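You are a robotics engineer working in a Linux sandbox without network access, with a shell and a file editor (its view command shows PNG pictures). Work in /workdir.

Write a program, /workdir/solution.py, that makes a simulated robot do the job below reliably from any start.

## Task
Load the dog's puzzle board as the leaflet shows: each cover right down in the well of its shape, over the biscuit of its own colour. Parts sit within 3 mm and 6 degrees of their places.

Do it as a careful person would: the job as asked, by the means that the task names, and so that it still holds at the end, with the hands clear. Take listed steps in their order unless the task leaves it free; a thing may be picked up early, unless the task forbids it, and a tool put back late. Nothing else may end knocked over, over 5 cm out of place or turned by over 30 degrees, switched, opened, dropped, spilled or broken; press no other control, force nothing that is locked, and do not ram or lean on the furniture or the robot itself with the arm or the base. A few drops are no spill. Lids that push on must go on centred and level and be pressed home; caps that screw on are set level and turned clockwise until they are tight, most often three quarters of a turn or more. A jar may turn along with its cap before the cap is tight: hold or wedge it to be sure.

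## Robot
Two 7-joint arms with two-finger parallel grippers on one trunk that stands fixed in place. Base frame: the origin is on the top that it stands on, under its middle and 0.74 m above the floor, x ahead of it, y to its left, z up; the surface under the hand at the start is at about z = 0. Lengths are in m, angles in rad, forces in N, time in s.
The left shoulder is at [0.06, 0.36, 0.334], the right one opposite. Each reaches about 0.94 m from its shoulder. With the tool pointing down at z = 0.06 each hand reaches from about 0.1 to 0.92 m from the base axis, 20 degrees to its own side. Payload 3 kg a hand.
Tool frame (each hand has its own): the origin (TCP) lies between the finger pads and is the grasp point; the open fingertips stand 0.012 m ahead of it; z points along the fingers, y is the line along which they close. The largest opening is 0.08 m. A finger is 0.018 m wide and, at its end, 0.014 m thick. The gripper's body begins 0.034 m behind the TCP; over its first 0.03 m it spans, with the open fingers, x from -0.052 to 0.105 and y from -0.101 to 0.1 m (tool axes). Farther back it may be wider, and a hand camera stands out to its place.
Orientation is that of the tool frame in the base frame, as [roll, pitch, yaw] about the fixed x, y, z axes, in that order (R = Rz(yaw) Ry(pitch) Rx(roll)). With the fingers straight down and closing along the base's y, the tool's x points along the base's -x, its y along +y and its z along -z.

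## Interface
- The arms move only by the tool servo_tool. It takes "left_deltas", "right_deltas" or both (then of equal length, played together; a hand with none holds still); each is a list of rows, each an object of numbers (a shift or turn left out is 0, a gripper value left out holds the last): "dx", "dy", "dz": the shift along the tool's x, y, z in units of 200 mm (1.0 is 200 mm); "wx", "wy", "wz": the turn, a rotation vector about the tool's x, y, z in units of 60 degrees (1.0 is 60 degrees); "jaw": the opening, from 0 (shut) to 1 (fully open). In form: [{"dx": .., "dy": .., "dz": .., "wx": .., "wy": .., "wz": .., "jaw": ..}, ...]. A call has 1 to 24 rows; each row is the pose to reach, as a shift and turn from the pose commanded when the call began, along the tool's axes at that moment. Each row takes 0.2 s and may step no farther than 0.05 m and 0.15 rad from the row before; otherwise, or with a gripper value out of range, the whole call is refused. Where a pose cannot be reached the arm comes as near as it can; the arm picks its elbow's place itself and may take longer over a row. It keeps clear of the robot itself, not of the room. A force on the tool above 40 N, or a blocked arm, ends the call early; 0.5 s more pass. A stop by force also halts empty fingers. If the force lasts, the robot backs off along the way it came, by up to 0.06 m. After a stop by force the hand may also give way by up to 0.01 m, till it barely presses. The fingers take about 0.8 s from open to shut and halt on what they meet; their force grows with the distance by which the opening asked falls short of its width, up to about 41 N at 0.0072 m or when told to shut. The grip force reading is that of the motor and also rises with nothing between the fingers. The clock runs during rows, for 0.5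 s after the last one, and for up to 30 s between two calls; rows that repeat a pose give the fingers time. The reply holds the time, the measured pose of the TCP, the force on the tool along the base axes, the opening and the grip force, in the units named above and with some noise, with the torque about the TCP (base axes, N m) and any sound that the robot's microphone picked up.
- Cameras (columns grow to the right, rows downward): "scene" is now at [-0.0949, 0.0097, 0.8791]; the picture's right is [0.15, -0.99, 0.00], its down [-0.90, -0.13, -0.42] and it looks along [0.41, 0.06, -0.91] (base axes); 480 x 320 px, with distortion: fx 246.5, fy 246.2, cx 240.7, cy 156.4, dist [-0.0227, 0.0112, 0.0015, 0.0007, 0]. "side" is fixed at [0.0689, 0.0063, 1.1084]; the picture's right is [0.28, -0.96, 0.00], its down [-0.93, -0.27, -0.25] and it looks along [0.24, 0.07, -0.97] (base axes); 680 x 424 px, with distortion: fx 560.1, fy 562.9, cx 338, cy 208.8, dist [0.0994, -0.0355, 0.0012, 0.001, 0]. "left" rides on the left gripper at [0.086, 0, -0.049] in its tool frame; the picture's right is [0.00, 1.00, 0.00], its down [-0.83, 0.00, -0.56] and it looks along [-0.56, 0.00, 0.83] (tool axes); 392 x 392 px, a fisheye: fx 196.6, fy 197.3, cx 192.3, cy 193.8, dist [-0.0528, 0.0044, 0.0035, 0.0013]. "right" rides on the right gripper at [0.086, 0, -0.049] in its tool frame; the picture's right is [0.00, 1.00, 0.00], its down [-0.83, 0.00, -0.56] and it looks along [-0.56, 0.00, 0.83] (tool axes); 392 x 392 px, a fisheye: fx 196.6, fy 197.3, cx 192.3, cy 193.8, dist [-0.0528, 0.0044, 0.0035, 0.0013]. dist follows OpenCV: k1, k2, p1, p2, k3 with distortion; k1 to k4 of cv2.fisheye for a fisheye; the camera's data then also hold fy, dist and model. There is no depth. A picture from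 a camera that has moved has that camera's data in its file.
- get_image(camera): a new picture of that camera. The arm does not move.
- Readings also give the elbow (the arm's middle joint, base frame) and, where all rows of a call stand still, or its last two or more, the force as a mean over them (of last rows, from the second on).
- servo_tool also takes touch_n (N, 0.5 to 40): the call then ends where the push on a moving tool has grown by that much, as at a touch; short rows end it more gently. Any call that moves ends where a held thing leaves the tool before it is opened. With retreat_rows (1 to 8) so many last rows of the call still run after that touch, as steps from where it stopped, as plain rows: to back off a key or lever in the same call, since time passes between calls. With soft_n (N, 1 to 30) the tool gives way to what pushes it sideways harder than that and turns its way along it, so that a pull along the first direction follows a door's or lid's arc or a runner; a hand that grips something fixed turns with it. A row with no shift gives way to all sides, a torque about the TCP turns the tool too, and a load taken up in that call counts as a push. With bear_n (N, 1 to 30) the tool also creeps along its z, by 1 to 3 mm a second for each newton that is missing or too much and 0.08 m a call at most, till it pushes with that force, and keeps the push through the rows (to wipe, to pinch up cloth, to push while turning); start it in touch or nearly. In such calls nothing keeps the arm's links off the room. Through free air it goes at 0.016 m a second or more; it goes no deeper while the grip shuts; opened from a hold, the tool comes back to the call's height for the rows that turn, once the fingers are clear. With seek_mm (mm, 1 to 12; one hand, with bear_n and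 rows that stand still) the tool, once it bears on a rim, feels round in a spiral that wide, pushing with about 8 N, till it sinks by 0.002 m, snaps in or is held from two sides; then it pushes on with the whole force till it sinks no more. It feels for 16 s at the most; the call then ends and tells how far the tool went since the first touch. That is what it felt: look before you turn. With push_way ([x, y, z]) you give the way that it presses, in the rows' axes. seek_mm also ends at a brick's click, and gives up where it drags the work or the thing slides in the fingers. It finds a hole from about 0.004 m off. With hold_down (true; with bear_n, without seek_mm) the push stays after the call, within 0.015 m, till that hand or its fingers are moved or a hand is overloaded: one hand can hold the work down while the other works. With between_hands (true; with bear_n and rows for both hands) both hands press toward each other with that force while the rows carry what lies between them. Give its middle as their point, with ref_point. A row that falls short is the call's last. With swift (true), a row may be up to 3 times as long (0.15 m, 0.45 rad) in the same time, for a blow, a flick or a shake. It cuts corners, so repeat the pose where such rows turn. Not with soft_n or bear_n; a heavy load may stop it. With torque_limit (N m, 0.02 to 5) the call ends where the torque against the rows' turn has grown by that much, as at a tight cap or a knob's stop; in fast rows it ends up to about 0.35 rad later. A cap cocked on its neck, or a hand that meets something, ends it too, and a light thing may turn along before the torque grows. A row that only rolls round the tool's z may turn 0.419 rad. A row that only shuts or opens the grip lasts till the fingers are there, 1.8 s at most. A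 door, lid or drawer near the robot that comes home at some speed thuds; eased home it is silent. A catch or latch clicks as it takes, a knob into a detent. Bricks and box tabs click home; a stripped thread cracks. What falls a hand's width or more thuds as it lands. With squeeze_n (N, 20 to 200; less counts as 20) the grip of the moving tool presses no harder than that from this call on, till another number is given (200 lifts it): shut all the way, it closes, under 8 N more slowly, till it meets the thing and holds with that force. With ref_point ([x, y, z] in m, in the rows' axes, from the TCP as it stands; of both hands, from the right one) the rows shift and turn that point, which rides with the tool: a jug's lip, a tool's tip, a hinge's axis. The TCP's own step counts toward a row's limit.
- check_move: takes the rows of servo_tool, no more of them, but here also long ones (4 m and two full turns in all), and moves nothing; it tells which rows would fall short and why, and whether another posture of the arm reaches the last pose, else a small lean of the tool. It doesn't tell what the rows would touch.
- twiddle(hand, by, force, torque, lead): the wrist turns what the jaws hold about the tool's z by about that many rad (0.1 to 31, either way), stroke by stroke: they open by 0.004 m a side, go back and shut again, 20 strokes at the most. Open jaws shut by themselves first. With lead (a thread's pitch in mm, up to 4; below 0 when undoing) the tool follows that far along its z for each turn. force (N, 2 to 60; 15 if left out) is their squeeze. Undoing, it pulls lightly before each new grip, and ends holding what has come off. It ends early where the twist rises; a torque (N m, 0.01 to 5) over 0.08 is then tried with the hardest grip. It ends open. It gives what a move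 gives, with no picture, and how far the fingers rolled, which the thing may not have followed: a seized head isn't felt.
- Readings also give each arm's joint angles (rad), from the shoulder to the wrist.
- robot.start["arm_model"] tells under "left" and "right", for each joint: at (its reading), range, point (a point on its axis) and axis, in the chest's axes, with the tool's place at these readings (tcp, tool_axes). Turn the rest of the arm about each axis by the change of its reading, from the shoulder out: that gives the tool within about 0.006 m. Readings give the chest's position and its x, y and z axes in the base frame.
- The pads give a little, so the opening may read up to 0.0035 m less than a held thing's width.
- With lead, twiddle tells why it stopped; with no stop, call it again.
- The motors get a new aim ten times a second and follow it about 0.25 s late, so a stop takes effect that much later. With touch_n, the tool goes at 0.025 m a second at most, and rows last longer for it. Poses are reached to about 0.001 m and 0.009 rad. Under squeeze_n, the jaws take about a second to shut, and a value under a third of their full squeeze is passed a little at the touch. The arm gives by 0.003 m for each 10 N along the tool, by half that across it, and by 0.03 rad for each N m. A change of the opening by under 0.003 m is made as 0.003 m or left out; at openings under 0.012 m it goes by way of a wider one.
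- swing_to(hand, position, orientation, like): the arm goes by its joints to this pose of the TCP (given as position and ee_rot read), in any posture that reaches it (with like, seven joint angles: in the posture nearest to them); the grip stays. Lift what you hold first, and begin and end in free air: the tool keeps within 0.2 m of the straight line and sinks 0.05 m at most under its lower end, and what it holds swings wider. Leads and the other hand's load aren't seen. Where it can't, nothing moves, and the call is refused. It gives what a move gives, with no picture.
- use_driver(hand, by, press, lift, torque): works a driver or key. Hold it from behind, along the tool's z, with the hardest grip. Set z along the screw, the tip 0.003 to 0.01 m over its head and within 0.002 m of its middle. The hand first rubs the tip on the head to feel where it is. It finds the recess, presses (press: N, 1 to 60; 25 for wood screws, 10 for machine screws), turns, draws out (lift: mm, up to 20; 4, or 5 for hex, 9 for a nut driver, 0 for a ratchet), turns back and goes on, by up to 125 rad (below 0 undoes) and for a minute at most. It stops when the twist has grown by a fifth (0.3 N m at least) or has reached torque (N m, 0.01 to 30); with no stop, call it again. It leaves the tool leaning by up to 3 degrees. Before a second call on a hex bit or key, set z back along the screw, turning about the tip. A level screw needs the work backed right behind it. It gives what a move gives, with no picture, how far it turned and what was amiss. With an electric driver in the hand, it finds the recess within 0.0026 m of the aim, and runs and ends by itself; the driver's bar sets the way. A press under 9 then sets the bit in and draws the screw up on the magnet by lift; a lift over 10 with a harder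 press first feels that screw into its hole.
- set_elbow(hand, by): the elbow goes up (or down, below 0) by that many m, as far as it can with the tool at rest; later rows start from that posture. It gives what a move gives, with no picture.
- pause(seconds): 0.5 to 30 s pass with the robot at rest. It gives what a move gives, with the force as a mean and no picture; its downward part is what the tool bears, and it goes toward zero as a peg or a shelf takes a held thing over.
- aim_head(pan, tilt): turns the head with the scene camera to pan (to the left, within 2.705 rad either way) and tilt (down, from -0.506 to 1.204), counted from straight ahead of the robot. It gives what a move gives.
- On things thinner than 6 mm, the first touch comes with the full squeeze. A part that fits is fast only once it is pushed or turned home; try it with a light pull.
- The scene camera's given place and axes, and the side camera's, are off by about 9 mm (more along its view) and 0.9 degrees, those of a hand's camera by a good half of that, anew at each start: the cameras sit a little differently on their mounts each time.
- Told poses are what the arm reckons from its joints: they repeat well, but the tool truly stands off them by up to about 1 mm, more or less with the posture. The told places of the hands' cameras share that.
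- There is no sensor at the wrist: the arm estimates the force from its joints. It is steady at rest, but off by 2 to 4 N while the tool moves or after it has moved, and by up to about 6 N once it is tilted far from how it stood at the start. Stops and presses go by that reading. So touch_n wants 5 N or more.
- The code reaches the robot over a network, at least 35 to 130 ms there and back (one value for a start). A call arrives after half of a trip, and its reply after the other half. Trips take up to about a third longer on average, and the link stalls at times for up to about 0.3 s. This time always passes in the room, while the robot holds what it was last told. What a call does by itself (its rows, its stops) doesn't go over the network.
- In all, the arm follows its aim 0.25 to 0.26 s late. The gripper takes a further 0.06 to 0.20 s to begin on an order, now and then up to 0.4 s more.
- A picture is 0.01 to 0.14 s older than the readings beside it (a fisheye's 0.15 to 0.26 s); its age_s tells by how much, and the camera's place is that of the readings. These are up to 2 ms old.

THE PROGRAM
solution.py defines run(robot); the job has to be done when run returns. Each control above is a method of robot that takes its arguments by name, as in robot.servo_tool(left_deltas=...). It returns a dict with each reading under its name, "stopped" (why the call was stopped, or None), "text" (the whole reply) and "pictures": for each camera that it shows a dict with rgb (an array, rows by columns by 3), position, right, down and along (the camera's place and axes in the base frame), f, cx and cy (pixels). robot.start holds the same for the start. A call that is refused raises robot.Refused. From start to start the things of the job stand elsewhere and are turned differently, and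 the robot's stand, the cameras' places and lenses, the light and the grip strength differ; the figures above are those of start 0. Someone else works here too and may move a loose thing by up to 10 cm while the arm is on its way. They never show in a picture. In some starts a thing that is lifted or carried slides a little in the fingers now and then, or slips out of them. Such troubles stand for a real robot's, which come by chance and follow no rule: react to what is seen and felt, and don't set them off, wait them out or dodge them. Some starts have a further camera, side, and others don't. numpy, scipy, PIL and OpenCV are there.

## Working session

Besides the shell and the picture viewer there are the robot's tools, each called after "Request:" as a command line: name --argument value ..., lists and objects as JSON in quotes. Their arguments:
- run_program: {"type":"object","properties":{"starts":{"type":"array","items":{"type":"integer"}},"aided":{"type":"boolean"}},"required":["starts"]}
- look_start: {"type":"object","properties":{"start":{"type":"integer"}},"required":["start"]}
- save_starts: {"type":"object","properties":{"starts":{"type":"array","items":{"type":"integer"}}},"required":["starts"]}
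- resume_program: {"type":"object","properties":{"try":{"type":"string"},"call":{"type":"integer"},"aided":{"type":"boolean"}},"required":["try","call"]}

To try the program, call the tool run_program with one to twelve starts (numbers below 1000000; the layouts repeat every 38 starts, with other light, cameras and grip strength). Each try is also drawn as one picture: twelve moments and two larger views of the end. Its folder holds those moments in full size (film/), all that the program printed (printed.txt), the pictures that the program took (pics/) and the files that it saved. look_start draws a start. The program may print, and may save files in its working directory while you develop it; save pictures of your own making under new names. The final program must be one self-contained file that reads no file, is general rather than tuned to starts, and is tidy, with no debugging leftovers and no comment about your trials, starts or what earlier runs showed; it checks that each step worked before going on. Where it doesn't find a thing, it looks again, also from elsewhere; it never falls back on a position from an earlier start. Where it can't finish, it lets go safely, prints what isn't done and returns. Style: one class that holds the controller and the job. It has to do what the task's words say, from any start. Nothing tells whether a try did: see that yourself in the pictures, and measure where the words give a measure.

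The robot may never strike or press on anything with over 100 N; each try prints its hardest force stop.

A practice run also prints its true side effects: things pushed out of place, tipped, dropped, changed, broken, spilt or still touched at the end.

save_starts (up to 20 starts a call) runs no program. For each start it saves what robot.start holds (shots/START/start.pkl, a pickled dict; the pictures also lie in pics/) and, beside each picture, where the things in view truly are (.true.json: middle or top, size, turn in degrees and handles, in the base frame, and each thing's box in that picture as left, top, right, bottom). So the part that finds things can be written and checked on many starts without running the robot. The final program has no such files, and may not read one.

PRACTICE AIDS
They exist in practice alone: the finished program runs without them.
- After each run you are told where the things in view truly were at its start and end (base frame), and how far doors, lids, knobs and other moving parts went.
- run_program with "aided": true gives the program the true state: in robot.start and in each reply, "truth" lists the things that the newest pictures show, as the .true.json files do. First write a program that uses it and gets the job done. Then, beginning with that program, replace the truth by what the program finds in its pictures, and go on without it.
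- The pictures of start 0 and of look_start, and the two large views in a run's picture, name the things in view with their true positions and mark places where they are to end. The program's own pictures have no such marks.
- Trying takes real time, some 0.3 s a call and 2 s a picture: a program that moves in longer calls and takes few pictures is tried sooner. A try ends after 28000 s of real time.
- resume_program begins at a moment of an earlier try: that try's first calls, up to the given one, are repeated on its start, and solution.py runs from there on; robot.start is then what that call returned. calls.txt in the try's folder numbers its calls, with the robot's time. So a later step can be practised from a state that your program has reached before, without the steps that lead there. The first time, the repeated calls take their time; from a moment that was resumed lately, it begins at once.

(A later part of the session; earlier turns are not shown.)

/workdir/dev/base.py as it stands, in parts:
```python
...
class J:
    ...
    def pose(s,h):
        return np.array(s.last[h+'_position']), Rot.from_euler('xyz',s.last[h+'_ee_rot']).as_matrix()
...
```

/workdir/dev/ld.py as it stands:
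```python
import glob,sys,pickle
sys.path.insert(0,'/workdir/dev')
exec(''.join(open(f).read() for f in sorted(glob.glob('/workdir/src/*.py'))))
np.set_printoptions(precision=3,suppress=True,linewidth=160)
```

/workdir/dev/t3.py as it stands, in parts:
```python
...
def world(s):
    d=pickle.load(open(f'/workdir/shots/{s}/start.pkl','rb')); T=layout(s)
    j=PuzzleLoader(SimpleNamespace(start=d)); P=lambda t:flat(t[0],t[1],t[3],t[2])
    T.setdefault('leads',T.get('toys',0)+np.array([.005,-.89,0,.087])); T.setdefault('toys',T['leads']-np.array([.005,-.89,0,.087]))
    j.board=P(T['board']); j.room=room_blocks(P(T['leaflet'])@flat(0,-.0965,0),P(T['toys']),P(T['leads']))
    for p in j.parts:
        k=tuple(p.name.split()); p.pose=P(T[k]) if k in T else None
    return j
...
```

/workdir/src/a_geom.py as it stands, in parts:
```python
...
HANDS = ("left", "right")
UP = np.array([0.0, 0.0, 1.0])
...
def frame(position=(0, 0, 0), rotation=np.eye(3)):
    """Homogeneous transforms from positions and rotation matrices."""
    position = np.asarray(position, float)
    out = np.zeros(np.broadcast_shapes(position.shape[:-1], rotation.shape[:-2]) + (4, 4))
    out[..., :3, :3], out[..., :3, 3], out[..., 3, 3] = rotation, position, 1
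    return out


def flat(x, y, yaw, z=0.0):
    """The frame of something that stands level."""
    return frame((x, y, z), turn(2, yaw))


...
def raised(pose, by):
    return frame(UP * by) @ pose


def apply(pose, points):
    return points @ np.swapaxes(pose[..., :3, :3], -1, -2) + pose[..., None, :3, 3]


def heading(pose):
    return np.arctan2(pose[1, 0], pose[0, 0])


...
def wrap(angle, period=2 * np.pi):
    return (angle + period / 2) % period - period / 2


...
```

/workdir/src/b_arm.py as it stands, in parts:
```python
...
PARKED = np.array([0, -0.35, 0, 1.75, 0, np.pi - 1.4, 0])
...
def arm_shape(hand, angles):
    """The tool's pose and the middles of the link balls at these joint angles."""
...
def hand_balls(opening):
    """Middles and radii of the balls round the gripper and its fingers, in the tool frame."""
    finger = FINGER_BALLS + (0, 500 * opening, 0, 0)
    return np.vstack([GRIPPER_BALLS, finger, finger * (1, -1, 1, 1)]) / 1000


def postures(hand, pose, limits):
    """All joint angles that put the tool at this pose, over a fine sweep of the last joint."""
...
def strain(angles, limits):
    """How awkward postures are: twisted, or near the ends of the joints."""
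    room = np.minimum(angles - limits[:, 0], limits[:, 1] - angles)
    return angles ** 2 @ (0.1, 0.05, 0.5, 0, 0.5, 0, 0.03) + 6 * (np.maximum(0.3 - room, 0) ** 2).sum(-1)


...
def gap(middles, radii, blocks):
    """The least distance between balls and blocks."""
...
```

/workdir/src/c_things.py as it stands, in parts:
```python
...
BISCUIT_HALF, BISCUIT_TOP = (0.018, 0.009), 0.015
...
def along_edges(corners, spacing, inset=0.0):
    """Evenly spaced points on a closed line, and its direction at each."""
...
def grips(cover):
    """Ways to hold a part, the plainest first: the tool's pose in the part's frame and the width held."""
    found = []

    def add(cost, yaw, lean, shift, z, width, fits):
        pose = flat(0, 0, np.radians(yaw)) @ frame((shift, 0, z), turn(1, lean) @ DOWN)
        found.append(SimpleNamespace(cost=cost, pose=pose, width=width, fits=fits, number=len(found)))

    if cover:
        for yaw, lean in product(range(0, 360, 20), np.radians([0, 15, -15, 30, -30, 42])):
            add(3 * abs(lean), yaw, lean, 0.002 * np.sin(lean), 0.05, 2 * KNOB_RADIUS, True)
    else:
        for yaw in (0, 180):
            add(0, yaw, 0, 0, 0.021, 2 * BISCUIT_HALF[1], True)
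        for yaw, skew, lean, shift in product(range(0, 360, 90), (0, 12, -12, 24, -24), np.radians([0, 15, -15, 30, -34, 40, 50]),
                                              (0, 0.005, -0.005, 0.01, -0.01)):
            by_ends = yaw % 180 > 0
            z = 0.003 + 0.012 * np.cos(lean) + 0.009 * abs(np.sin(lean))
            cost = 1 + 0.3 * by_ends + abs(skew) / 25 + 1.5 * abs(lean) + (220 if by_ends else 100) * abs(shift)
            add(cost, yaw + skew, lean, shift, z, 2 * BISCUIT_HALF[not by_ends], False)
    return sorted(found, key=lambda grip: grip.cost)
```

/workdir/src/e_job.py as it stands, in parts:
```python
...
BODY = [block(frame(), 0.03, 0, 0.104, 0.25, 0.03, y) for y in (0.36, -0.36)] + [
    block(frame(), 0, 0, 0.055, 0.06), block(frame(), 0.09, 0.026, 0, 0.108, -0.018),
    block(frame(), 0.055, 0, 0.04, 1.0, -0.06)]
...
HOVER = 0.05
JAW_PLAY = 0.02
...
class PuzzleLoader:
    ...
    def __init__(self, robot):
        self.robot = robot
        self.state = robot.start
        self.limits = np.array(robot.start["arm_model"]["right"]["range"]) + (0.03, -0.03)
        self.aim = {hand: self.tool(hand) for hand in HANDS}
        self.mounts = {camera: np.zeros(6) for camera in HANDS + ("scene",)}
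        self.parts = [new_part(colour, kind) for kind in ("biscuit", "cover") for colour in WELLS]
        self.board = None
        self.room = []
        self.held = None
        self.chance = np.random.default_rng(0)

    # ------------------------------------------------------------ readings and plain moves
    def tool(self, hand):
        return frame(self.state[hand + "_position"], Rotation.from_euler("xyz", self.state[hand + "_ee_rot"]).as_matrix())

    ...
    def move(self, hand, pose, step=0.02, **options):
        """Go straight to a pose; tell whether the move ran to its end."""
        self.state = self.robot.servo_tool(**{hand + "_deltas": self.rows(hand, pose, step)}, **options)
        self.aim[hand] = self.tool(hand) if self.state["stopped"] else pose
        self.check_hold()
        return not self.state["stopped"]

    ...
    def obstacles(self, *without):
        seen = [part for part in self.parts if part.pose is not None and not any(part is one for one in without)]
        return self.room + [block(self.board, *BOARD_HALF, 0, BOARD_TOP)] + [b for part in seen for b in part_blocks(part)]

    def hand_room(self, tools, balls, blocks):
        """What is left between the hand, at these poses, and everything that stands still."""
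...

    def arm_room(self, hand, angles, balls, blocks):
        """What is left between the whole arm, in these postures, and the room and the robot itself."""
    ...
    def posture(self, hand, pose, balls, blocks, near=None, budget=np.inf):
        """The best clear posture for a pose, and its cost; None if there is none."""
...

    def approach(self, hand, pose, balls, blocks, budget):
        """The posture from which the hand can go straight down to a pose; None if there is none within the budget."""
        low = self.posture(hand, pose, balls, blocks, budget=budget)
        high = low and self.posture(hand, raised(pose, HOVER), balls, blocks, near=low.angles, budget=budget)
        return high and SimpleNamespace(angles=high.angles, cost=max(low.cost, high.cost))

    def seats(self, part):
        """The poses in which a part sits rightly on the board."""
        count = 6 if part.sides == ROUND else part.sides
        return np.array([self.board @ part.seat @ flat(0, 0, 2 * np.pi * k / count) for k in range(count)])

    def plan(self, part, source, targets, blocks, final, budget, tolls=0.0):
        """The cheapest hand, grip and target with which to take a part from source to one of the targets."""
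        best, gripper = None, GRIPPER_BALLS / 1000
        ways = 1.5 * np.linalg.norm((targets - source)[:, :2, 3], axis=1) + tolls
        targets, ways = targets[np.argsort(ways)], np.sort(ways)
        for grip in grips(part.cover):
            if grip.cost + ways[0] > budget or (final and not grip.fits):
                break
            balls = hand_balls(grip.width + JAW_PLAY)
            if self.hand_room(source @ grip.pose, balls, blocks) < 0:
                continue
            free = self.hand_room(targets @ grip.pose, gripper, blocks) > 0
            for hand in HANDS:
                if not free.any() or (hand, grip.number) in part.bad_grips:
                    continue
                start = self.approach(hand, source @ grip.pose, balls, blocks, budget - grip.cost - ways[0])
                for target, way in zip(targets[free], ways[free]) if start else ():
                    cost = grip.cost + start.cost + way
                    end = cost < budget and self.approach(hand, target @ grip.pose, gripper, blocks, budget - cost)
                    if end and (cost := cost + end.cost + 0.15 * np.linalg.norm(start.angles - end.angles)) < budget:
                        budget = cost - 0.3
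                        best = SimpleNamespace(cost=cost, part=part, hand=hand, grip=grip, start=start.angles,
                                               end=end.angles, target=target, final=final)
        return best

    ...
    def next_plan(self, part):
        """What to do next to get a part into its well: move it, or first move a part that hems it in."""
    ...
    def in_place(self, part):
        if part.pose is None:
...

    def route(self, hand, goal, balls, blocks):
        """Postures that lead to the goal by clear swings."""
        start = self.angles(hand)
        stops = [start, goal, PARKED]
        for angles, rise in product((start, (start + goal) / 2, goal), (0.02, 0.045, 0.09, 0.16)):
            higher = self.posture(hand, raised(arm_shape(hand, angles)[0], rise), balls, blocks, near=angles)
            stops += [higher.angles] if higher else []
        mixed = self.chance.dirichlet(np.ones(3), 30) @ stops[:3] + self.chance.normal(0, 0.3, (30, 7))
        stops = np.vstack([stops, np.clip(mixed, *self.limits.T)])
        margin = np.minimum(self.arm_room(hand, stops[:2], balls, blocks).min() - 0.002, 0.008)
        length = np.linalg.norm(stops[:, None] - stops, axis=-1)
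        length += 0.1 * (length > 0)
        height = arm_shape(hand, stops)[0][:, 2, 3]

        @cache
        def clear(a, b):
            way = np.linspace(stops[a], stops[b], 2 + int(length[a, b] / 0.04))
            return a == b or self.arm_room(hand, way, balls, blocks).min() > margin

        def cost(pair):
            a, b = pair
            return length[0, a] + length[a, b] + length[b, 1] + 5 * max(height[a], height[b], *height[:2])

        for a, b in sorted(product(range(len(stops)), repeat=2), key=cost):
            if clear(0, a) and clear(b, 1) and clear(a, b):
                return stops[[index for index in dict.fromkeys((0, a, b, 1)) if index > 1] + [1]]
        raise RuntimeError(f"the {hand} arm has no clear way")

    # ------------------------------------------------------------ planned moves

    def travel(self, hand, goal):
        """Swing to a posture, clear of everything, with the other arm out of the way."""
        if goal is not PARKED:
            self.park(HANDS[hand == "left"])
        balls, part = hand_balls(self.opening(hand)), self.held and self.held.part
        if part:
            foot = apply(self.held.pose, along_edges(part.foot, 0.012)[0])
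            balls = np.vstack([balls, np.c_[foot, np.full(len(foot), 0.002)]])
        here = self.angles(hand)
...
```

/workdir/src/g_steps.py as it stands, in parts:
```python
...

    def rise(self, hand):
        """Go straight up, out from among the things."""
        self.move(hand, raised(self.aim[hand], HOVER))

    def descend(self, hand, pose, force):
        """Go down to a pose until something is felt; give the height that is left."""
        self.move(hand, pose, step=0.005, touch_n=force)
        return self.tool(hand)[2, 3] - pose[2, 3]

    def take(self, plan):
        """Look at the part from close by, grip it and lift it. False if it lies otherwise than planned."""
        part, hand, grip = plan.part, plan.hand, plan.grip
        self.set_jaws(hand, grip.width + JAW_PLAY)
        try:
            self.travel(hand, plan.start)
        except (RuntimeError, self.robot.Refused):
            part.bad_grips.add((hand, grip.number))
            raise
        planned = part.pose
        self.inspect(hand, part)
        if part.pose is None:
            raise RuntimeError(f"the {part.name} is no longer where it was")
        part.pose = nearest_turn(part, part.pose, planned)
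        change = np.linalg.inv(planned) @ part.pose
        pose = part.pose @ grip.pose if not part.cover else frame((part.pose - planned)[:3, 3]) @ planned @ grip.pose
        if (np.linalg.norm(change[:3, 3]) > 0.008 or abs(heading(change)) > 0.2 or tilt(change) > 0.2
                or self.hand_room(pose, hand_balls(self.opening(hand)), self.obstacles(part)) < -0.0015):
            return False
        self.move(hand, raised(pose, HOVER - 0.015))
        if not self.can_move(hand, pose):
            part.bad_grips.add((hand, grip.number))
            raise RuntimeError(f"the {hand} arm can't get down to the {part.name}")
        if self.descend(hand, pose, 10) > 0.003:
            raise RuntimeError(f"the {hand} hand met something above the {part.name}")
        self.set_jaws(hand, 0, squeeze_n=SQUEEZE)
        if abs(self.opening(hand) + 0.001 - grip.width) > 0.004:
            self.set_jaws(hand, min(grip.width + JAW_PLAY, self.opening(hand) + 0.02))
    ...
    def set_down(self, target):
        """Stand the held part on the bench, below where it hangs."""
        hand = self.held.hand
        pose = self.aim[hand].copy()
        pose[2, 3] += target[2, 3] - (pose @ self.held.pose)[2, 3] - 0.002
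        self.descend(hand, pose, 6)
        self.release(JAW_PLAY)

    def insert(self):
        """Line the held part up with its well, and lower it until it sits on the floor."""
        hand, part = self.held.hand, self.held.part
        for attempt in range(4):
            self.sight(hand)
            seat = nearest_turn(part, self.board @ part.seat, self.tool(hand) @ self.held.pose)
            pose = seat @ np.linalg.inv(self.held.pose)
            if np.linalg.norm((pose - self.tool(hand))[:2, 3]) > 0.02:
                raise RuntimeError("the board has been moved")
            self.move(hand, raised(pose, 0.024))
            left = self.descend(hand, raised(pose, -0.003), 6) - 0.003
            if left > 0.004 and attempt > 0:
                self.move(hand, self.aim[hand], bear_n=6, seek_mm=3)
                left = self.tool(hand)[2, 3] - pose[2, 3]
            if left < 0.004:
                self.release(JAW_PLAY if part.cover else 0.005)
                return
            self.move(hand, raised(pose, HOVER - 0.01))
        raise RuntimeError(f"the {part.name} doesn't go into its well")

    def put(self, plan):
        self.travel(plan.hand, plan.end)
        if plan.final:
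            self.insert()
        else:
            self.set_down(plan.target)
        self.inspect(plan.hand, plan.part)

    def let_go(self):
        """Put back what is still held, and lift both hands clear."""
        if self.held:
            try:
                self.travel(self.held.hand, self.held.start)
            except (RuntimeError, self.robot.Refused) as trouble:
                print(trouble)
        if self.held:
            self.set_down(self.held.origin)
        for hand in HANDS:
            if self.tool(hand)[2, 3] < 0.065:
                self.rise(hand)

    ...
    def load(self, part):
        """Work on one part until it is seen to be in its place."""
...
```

```bash
cd /workdir; export OMP_NUM_THREADS=1; python - <<'E'
s=open('src/c_things.py').read()
a=s.index("        for yaw, skew, lean, shift in"); b=s.index("    return sorted(found")
s=s[:a]+'''        slants = list(product((0, 15, -15, 30, -34, 40, 50), (0, 0.005, -0.005, 0.01, -0.01)))
        slants += [(lean, np.sign(lean) * shift) for lean in (-34, 50) for shift in (0.013, 0.0155, 0.02)]
        for yaw, skew, (lean, shift) in product(range(0, 360, 90), (0, 12, -12, 24, -24), slants):
            by_ends, lean = yaw % 180 > 0, np.radians(lean)
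            z = 0.003 + 0.012 * np.cos(lean) + 0.009 * abs(np.sin(lean))
            cost = 1 + 0.3 * by_ends + abs(skew) / 25 + 1.5 * abs(lean) + (220 if by_ends else 100) * abs(shift)
            if not by_ends or abs(shift) < 0.016:
                add(cost, yaw + skew, lean, shift, z, 2 * BISCUIT_HALF[not by_ends], False)
'''+s[b:]
open('src/c_things.py','w').write(s)
s=open('src/e_job.py').read()
a=s.index("    def route(self"); b=s.index("    # ------------------------------------------------------------ planned moves")
s=s[:a]+'''    def route(self, hand, goal, balls, blocks):
        """Postures that lead to the goal by clear swings."""
        start = self.angles(hand)
        stops = [start, goal, PARKED]
        for angles, rise in product((start, (start + goal) / 2, goal), (0.02, 0.045, 0.09, 0.16)):
            higher = self.posture(hand, raised(arm_shape(hand, angles)[0], rise), balls, blocks, near=angles)
            stops += [higher.angles] if higher else []
        stops = np.array(stops)
        margin = np.minimum(self.arm_room(hand, stops[:2], balls, blocks).min() - 0.002, 0.008)
        length = np.linalg.norm(stops[:, None] - stops, axis=-1)
        length += 0.1 * (length > 0)
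        height = arm_shape(hand, stops)[0][:, 2, 3]

        def reach(here, there):
            """The farthest clear posture on the straight way."""
            way = np.linspace(here, there, 2 + int(np.linalg.norm(there - here) / 0.04))
            blocked = np.flatnonzero(self.arm_room(hand, way, balls, blocks) <= margin)
            return way[max(blocked[0] - 3, 0)] if len(blocked) else there

        @cache
        def clear(a, b):
            return a == b or np.array_equal(reach(stops[a], stops[b]), stops[b])

        def cost(pair):
            a, b = pair
            return length[0, a] + length[a, b] + length[b, 1] + 5 * max(height[a], height[b], *height[:2])

        for a, b in sorted(product(range(len(stops)), repeat=2), key=cost):
            if clear(0, a) and clear(b, 1) and clear(a, b):
                return stops[[index for index in dict.fromkeys((0, a, b, 1)) if index > 1] + [1]]
        spreads = self.chance.choice([0.2, 0.5, 1.0], (700, 1))
        aims = stops[self.chance.integers(3, size=len(spreads))] + self.chance.normal(0, spreads, (len(spreads), 7))
        found = winding_route(start, goal, np.clip(aims, *self.limits.T), reach)
        if not found:
            raise RuntimeError(f"the {hand} arm has no clear way")
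        return found

'''+s[b:]
open('src/e_job.py','w').write(s)
s=open('src/b_arm.py').read()
s=s.rstrip()+'''


def winding_route(start, goal, aims, reach):
    """Grow a tree of clear swings from either end, toward the aims, until the two meet; None if they don't."""
    trees = [[start]], [[goal]]

    def grow(tree, aim):
        branch = min(tree, key=lambda way: np.linalg.norm(way[-1] - aim))
        tree.append(branch + [reach(branch[-1], aim)])
        return tree[-1][-1]

    for count, aim in enumerate(aims):
        tip = grow(trees[count % 2], aim)
        if np.array_equal(grow(trees[1 - count % 2], tip), tip):
            left, stops = trees[0][-1] + trees[1][-1][-2::-1], [start]
            while len(left) > 1:
                ahead = [index for index in range(2, len(left)) if np.array_equal(reach(left[0], left[index]), left[index])]
                left = left[max(ahead, default=1):]
                stops.append(left[0])
            return stops[1:]
    return None


'''
open('src/b_arm.py','w').write(s)
E
cat > dev/t7.py <<'E'
exec(open('/workdir/dev/t3.py').read().split("if __name__")[0])
def simulate(j,parts=None,verbose=True):
    cur={h:PARKED for h in HANDS}; j.angles=lambda h:cur[h]; out=[]
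    for p in parts or j.parts:
      for n in range(6):
        if p.pose is None or j.in_place(p): break
        try: pl=j.next_plan(p)
        except RuntimeError as e: out.append(str(e)); break
        h=pl.hand; cur[HANDS[h=='left']]=PARKED; g=pl.grip
        try:
            t0=time.time(); r1=j.route(h,pl.start,hand_balls(g.width+JAW_PLAY),j.obstacles()); cur[h]=pl.start
            foot=apply(np.linalg.inv(g.pose),along_edges(pl.part.foot,.012)[0]); b=np.vstack([hand_balls(g.width),np.c_[foot,np.full(len(foot),.002)]])
            r2=j.route(h,pl.end,b,j.obstacles(pl.part)); cur[h]=pl.end
            if time.time()-t0>1.5 or len(r1)>3 or len(r2)>3 or pl.cost>8: out.append(f'{pl.part.name} {h} c{pl.cost:.1f} lean {np.degrees(np.arcsin(g.pose[2,0])):.0f} stops {len(r1)} {len(r2)} {time.time()-t0:.1f}s')
        except RuntimeError as e: out.append(f'{pl.part.name} c{pl.cost:.1f} {e} {time.time()-t0:.1f}s'); pl.part.bad_grips.add((h,g.number)); continue
        pl.part.pose=pl.target
    return out
if __name__=='__main__':
    j=world(31); j.parts[2].pose=flat(0.156,-0.414,np.radians(65)); print(simulate(j,j.parts[:3]))
    for s in map(int,sys.argv[1:]): print(s,simulate(world(s)))
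E
python dev/t7.py 8 24 27 28 34
```

```text
['no grip reaches the green biscuit']
8 ['black biscuit right c10.9 lean -15 stops 3 2 1.6s', 'green biscuit right c10.2 lean -15 stops 3 2 1.4s']
24 []
27 ['black biscuit left c8.4 lean -34 stops 1 2 0.1s']
28 []
34 []
```

```bash
cd /workdir; export OMP_NUM_THREADS=1; cat > dev/t6.py <<'E'
exec(open('/workdir/dev/t3.py').read().split("if __name__")[0])
j=world(31)
for p in j.parts[:2]: p.pose=j.board@p.seat
p=j.parts[2]; p.pose=flat(0.156,-0.414,np.radians(65)); bl=j.obstacles(p)
for g in grips(False):
    pose=p.pose@g.pose; b=hand_balls(g.width+JAW_PLAY); r=j.hand_room(pose,b,bl)
    if r>-.002:
        m=apply(pose,b[:,:3]); k=np.argmin([gap(m[i:i+1],b[i:i+1,3],BODY) for i in range(len(b))])
        print(round(r*1000,1),g.cost,np.degrees(np.arcsin(g.pose[2,0])).round(),g.pose[:3,3],b[k])
        for h in HANDS:
            o=postures(h,pose,j.limits)
            if len(o): r=j.arm_room(h,o,b,bl); print('  ',h,len(o),r.max(),o[r.argmax()],strain(o,j.limits).min())
E
python dev/t6.py
```

```text
-1.2 5.050117918517108 -34.0 [-0.    -0.013  0.018] [-0.042 -0.009 -0.055  0.016]
   right 37 -0.0012353598146442601 [-0.114  0.713 -0.422  2.58  -2.705 -0.546 -0.538] 2.3703102168757275
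-1.8 5.530117918517108 -34.0 [-0.003 -0.013  0.018] [-0.042  0.009 -0.055  0.016]
   right 44 -0.0017619777252558672 [-0.374  0.687 -0.276  2.572 -2.79  -0.531 -0.358] 2.4137492051741924
1.1 5.600117918517109 -34.0 [-0.    -0.015  0.018] [-0.042 -0.009 -0.055  0.016]
   right 32 0.001133533864279869 [-0.164  0.703 -0.363  2.565 -2.774 -0.541 -0.458] 2.2904411996272995
-0.8 6.080117918517108 -34.0 [ 0.003 -0.015  0.018] [-0.042 -0.009 -0.055  0.016]
   right 36 -0.0008249706574079974 [-0.579  0.691  0.308  2.58   2.7   -0.544  0.402] 2.3183650458331044
0.7 6.080117918517108 -34.0 [-0.003 -0.015  0.018] [-0.042  0.009 -0.055  0.016]
   right 40 0.0007352275466218638 [-0.914  0.707  0.382  2.567  2.772 -0.54   0.482] 2.3388813695433512
-1.5 6.560117918517108 -34.0 [-0.006 -0.014  0.018] [-0.042  0.009 -0.055  0.016]
   right 46 -0.0014673461229204737 [-0.545  0.681 -0.236  2.577 -2.755 -0.531 -0.318] 2.513998590671555
```

```bash
cd /workdir; export OMP_NUM_THREADS=1; cat >> dev/t6.py <<'E'
for g in grips(False):
    pose=p.pose@g.pose; b=hand_balls(g.width+JAW_PLAY); r=j.hand_room(pose,b,bl)
    if r>0:
        for up in (0,.01,.02,.03,.05):
            o=postures('right',raised(pose,up),j.limits); print(up,len(o),len(o) and j.arm_room('right',o,b,bl).max())
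        print(j.approach('right',pose,b,bl,20))
        for x,y in product((.2,.25,.3),(-.5,-.45,-.3,-.25,-.2)):
            print(x,y,[(lambda a:a and round(float(a.cost),1))(j.hand_room(flat(x,y,yaw)@g.pose,b,bl)>0 and j.approach('right',flat(x,y,yaw)@g.pose,b,bl,20)) for yaw in heading(p.pose)+np.arange(8)*np.pi/4])
        break
E
python dev/t6.py | tail -21
```

```text
0 32 0.001133533864279869
0.01 12 -0.0772189353308188
0.02 8 -0.08312628154596893
0.03 4 -0.08135496635182754
0.05 0 0
None
0.2 -0.5 [0.9, 2.1, np.False_, np.False_, np.False_, np.False_, 17.9, 0.9]
0.2 -0.45 [1.3, None, np.False_, np.False_, np.False_, np.False_, np.False_, 19.2]
0.2 -0.3 [np.False_, np.False_, np.False_, np.False_, np.False_, np.False_, np.False_, np.False_]
0.2 -0.25 [np.False_, np.False_, np.False_, np.False_, np.False_, np.False_, np.False_, np.False_]
0.2 -0.2 [np.False_, np.False_, np.False_, np.False_, np.False_, np.False_, np.False_, np.False_]
0.25 -0.5 [np.False_, 1.1, 18.5, None, np.False_, None, 11.9, 0.7]
0.25 -0.45 [np.False_, np.False_, None, np.False_, np.False_, np.False_, None, 1.3]
0.25 -0.3 [np.False_, np.False_, np.False_, np.False_, np.False_, np.False_, np.False_, None]
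0.25 -0.25 [np.False_, np.False_, np.False_, np.False_, np.False_, np.False_, np.False_, np.False_]
0.25 -0.2 [np.False_, np.False_, np.False_, np.False_, np.False_, np.False_, np.False_, np.False_]
0.3 -0.5 [np.False_, np.False_, np.False_, np.False_, None, 4.0, 1.3, np.False_]
0.3 -0.45 [np.False_, np.False_, np.False_, np.False_, None, None, 13.0, np.False_]
0.3 -0.3 [np.False_, np.False_, np.False_, np.False_, np.False_, np.False_, np.False_, np.False_]
0.3 -0.25 [np.False_, np.False_, np.False_, np.False_, np.False_, np.False_, np.False_, np.False_]
0.3 -0.2 [np.False_, np.False_, np.False_, np.False_, np.False_, np.False_, np.False_, np.False_]
```

```bash
cd /workdir; export OMP_NUM_THREADS=1; python - <<'E'
s=open('src/e_job.py').read()
a=s.index("    def approach(self"); b=s.index("    def seats(self")
s=s[:a]+'''    def approach(self, hand, pose, balls, blocks, budget):
        """A posture from which the hand can go straight down, or else along its fingers, to a pose; or None."""
        low = self.posture(hand, pose, balls, blocks, budget=budget)
        for extra, lift in enumerate((UP * HOVER, pose[:3, 2] * HOVER / pose[2, 2])):
            if low and (not extra or self.hand_room(frame(np.outer((0.3, 0.6), lift)) @ pose, balls, blocks).min() > 0):
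                high = self.posture(hand, frame(lift) @ pose, balls, blocks, near=low.angles, budget=budget - extra)
                if high:
                    return SimpleNamespace(angles=high.angles, lift=lift, cost=max(low.cost, high.cost) + extra)
        return None

'''+s[b:]
s=s.replace('''grip=grip, start=start.angles,
                                               end=end.angles, target=target, final=final)''','''grip=grip, start=start, end=end,
                                               target=target, final=final)''')
open('src/e_job.py','w').write(s)
for f in ('dev/t7.py','dev/t3.py'):
    s=open(f).read(); s=s.replace('pl.start','pl.start.angles').replace('pl.end','pl.end.angles'); open(f,'w').write(s)
E
python dev/t7.py 8 27; cat > dev/t8.py <<'E'
import sys; A=sys.argv[1:]; sys.argv=sys.argv[:1]
exec(open('/workdir/dev/t7.py').read().split("if __name__=='__main__':\n    j=")[0])
rng=np.random.default_rng(int(A[0]))
for n in range(int(A[1])):
    s=rng.integers(38); j=world(s); k=rng.integers(10); p=j.parts[k]
    if p.pose is None: continue
    for q in j.parts[:k]: q.pose=j.board@q.seat
    for _ in range(100):
        a=rng.uniform(0,6.28); r=rng.uniform(.05,.1); pose=frame((r*np.cos(a),r*np.sin(a),0))@p.pose; R=np.linalg.norm(p.foot[0])
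        c=pose[:3,3]
        if gap(c[None],R,j.obstacles(p))>.005 and np.hypot(c[0]-.06,abs(c[1])-.36)>.09+R and gap(c[None],R,BODY[2:])>0 and c[0]>0 and c[1]>-.62: break
    p.pose=pose; o=simulate(j,[p])
    if o or not j.in_place(p): print(s,p.name,c[:2],round(np.degrees(heading(pose))),'r %.3f'%np.hypot(c[0]-.06,abs(c[1])-.36),j.in_place(p),o,flush=True)
E
(python dev/t8.py 1 150 > v/t8a.txt 2>&1 &); timeout 500 python dev/t8.py 2 150; cat v/t8a.txt
```

```text
['no grip reaches the green biscuit']
8 ['green biscuit left c9.2 lean -15 stops 3 2 0.6s']
27 ['black biscuit left c8.4 lean -34 stops 1 2 0.1s']
8 green biscuit [ 0.015 -0.116] -121 r 0.248 True ['green biscuit left c8.7 lean 30 stops 3 5 1.7s']
8 black biscuit [ 0.164 -0.42 ] 173 r 0.120 True ['yellow cover left c5.3 lean -15 stops 4 4 0.9s', 'black biscuit c13.6 the left arm has no clear way 9.7s', 'black biscuit right c16.8 lean 50 stops 2 1 0.1s']
```

```bash
cd /workdir; export OMP_NUM_THREADS=1; cat > dev/t6.py <<'E'
exec(open('/workdir/dev/t3.py').read().split("if __name__")[0])
j=world(31)
for p in j.parts[:2]: p.pose=j.board@p.seat
p=j.parts[2]; p.pose=flat(0.156,-0.414,np.radians(65)); bl=j.obstacles(p)
for g in grips(False):
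    pose=p.pose@g.pose; b=hand_balls(g.width+JAW_PLAY); r=j.hand_room(pose,b,bl)
    if r>0:
        for up in (0,.01,.02,.03,.05):
            o=postures('right',frame(pose[:3,2]*up/pose[2,2])@pose,j.limits); print(up,len(o),len(o) and (j.arm_room('right',o,b,bl).max(),o[j.arm_room('right',o,b,bl).argmax()]))
print(j.limits)
E
python dev/t6.py | tail -21
```

```text
0 32 (np.float64(0.001133533864279869), array([-0.164,  0.703, -0.363,  2.565, -2.774, -0.541, -0.458]))
0.01 20 (np.float64(-0.07313468068573695), array([ 0.695, -1.269, -1.981,  2.961, -1.448,  1.574, -2.278]))
0.02 26 (np.float64(-0.07092987741799239), array([ 0.629, -1.447, -1.954,  2.951, -1.469,  1.76 , -2.258]))
0.03 30 (np.float64(-0.06829464581594916), array([ 0.599, -1.572, -1.927,  2.939, -1.465,  1.889, -2.238]))
0.05 46 (np.float64(-0.050015861787309414), array([-2.321,  0.488,  1.528,  3.005, -0.76 ,  0.957, -2.638]))
0 40 (np.float64(0.0007352275466218638), array([-0.914,  0.707,  0.382,  2.567,  2.772, -0.54 ,  0.482]))
0.01 20 (np.float64(-0.07286910824939388), array([ 0.565, -1.294, -1.999,  2.962, -1.443,  1.556, -2.198]))
0.02 24 (np.float64(-0.07068810106445819), array([ 0.495, -1.469, -1.972,  2.952, -1.463,  1.742, -2.178]))
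0.03 30 (np.float64(-0.0680765276762377), array([-2.68 ,  1.596,  1.194,  2.94 , -1.46 ,  1.873, -2.158]))
0.05 44 (np.float64(-0.05113802959905899), array([-2.441,  0.528,  1.504,  3.007, -0.758,  0.954, -2.558]))
[[-2.832  2.832]
 [-1.698  1.698]
 [-2.832  2.832]
 [ 0.135  3.007]
 [-2.832  2.832]
 [-0.546  3.094]
 [-3.618  2.047]]
```

```bash
cd /workdir; export OMP_NUM_THREADS=1; python - <<'E'
s=open('src/g_steps.py').read()
a=s.index("    def rise(self"); b=s.index("    def take(self")
s=s[:a]+'''    def rise(self, hand):
        """Go back up, out from among the things."""
        self.move(hand, frame(self.lift) @ self.aim[hand])

    def descend(self, hand, pose, force):
        """Go down to a pose until something is felt, and felt again if that is early; give the height that is left."""
        left = np.inf
        for _ in range(4):
            self.move(hand, pose, step=0.005, touch_n=force)
            before, left = left, self.tool(hand)[2, 3] - pose[2, 3]
            if left < 0.0042 or before - left < 0.001:
                break
        return left

'''+s[b:]
s=s.replace("self.travel(hand, plan.start)","self.travel(hand, plan.start.angles)")
s=s.replace("        planned = part.pose\n","        planned, self.lift = part.pose, plan.start.lift\n")
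s=s.replace("self.move(hand, raised(pose, HOVER - 0.015))","self.move(hand, frame(0.7 * self.lift) @ pose)")
s=s.replace("""        pose = self.aim[hand].copy()
        pose[2, 3] += target[2, 3] - (pose @ self.held.pose)[2, 3] - 0.002
        self.descend(hand, pose, 6)""","""        height = (self.aim[hand] @ self.held.pose)[2, 3] - target[2, 3]
        self.descend(hand, frame(-self.lift * (height + 0.002) / HOVER) @ self.aim[hand], 6)""")
s=s.replace("""        self.travel(plan.hand, plan.end)
""","""        self.travel(plan.hand, plan.end.angles)
        self.lift = plan.end.lift
""")
s=s.replace("self.travel(self.held.hand, self.held.start)","self.travel(self.held.hand, self.held.start.angles)")
s=s.replace("self.move(hand, raised(pose, 0.024))","self.move(hand, raised(pose, 0.024))")
open('src/g_steps.py','w').write(s)
s=open('src/e_job.py').read()
s=s.replace("        self.held = None\n        self.chance","        self.held = None\n        self.lift = UP * HOVER\n        self.chance")
open('src/e_job.py','w').write(s)
E
python - <<'E'
import cv2,numpy as np,glob
out=[]
for s in (46,62,65,66,72,69):
    f=sorted(glob.glob(f'/workdir/runs/016_start{s}/pics/*_scene.png'))[1]
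    out.append(cv2.resize(cv2.imread(f),None,fx=1.4,fy=1.4,interpolation=cv2.INTER_CUBIC))
cv2.imwrite('/workdir/v/a.png',np.vstack([np.hstack(out[i:i+2]) for i in (0,2,4)]))
E
```

```text
(no output)
```

View /workdir/v/a.png

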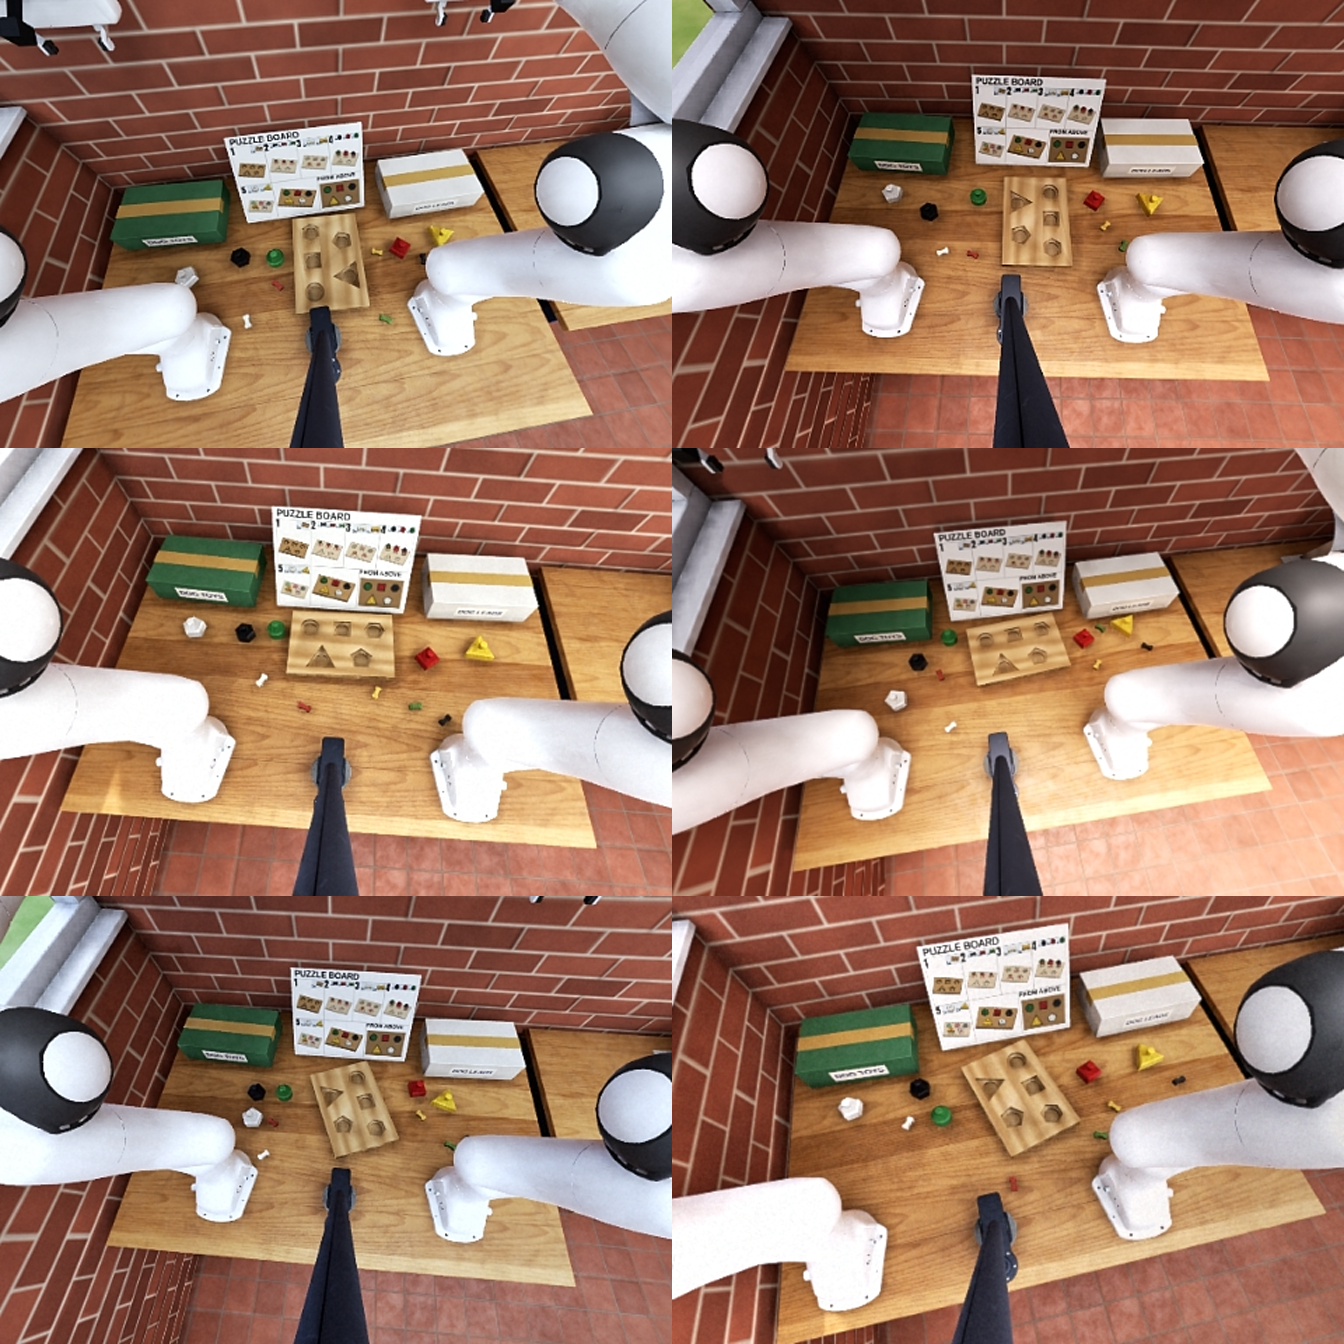

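```bash
cd /workdir; export OMP_NUM_THREADS=1; cat > dev/data.py <<'E'
exec(open('/workdir/dev/ld.py').read())
exec(open('/workdir/dev/wrap.py').read().split('class Dev')[0])
import json,os
def run_log(d):
    d=d if os.path.isdir(d) else glob.glob(f'/workdir/runs/*_start{d}')[-1]
    L=pickle.load(open(d+'/log.pkl','rb')); F=[f for f in sorted(glob.glob(d+'/pics/*.png')) if not os.path.basename(f).startswith('000')]
    assert len(F)==len(L),(len(F),len(L))
    for e,f in zip(L,F): e['file']=f; e['pic']['rgb']=cv2.imread(f)[...,::-1].copy()
    return L
def montage(ims,n,f='/workdir/v/a.png'):
    ims=list(ims); ims+=[0*ims[0]]*(-len(ims)%n)
    cv2.imwrite(f,np.vstack([np.hstack(ims[i:i+n]) for i in range(0,len(ims),n)])[...,::-1])
E
python - <<'E'
exec(open('/workdir/dev/data.py').read())
L=run_log('65')
print([(i,e['cam'][0],e['tag'][1]) for i,e in enumerate(L)])
montage([L[i]['pic']['rgb'] for i in [1,2,3,7,8,9,10,11,12,25,26,27,28,29,31,32]],4)
E
```

```text
[(0, 's', 'survey'), (1, 'l', 'calibrate'), (2, 'l', 'calibrate'), (3, 'l', 'calibrate'), (4, 'r', 'calibrate'), (5, 'r', 'calibrate'), (6, 'r', 'calibrate'), (7, 'l', 'inspect'), (8, 'l', 'inspect'), (9, 'l', 'inspect'), (10, 'l', 'sight'), (11, 'l', 'inspect'), (12, 'r', 'inspect'), (13, 'r', 'sight'), (14, 'r', 'inspect'), (15, 'l', 'inspect'), (16, 'l', 'inspect'), (17, 'l', 'inspect'), (18, 'l', 'sight'), (19, 'l', 'inspect'), (20, 'r', 'inspect'), (21, 'r', 'sight'), (22, 'r', 'inspect'), (23, 'l', 'inspect'), (24, 's', 'search'), (25, 'l', 'search'), (26, 'r', 'search'), (27, 'l', 'inspect'), (28, 'l', 'sight'), (29, 'l', 'inspect'), (30, 'l', 'inspect'), (31, 'l', 'sight'), (32, 'l', 'sight'), (33, 'l', 'inspect'), (34, 'l', 'inspect'), (35, 'l', 'sight'), (36, 'l', 'inspect'), (37, 'l', 'inspect'), (38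, 'l', 'sight'), (39, 'l', 'inspect'), (40, 'l', 'inspect'), (41, 'l', 'sight'), (42, 'l', 'inspect'), (43, 'r', 'inspect'), (44, 'r', 'sight'), (45, 'r', 'inspect')]
```

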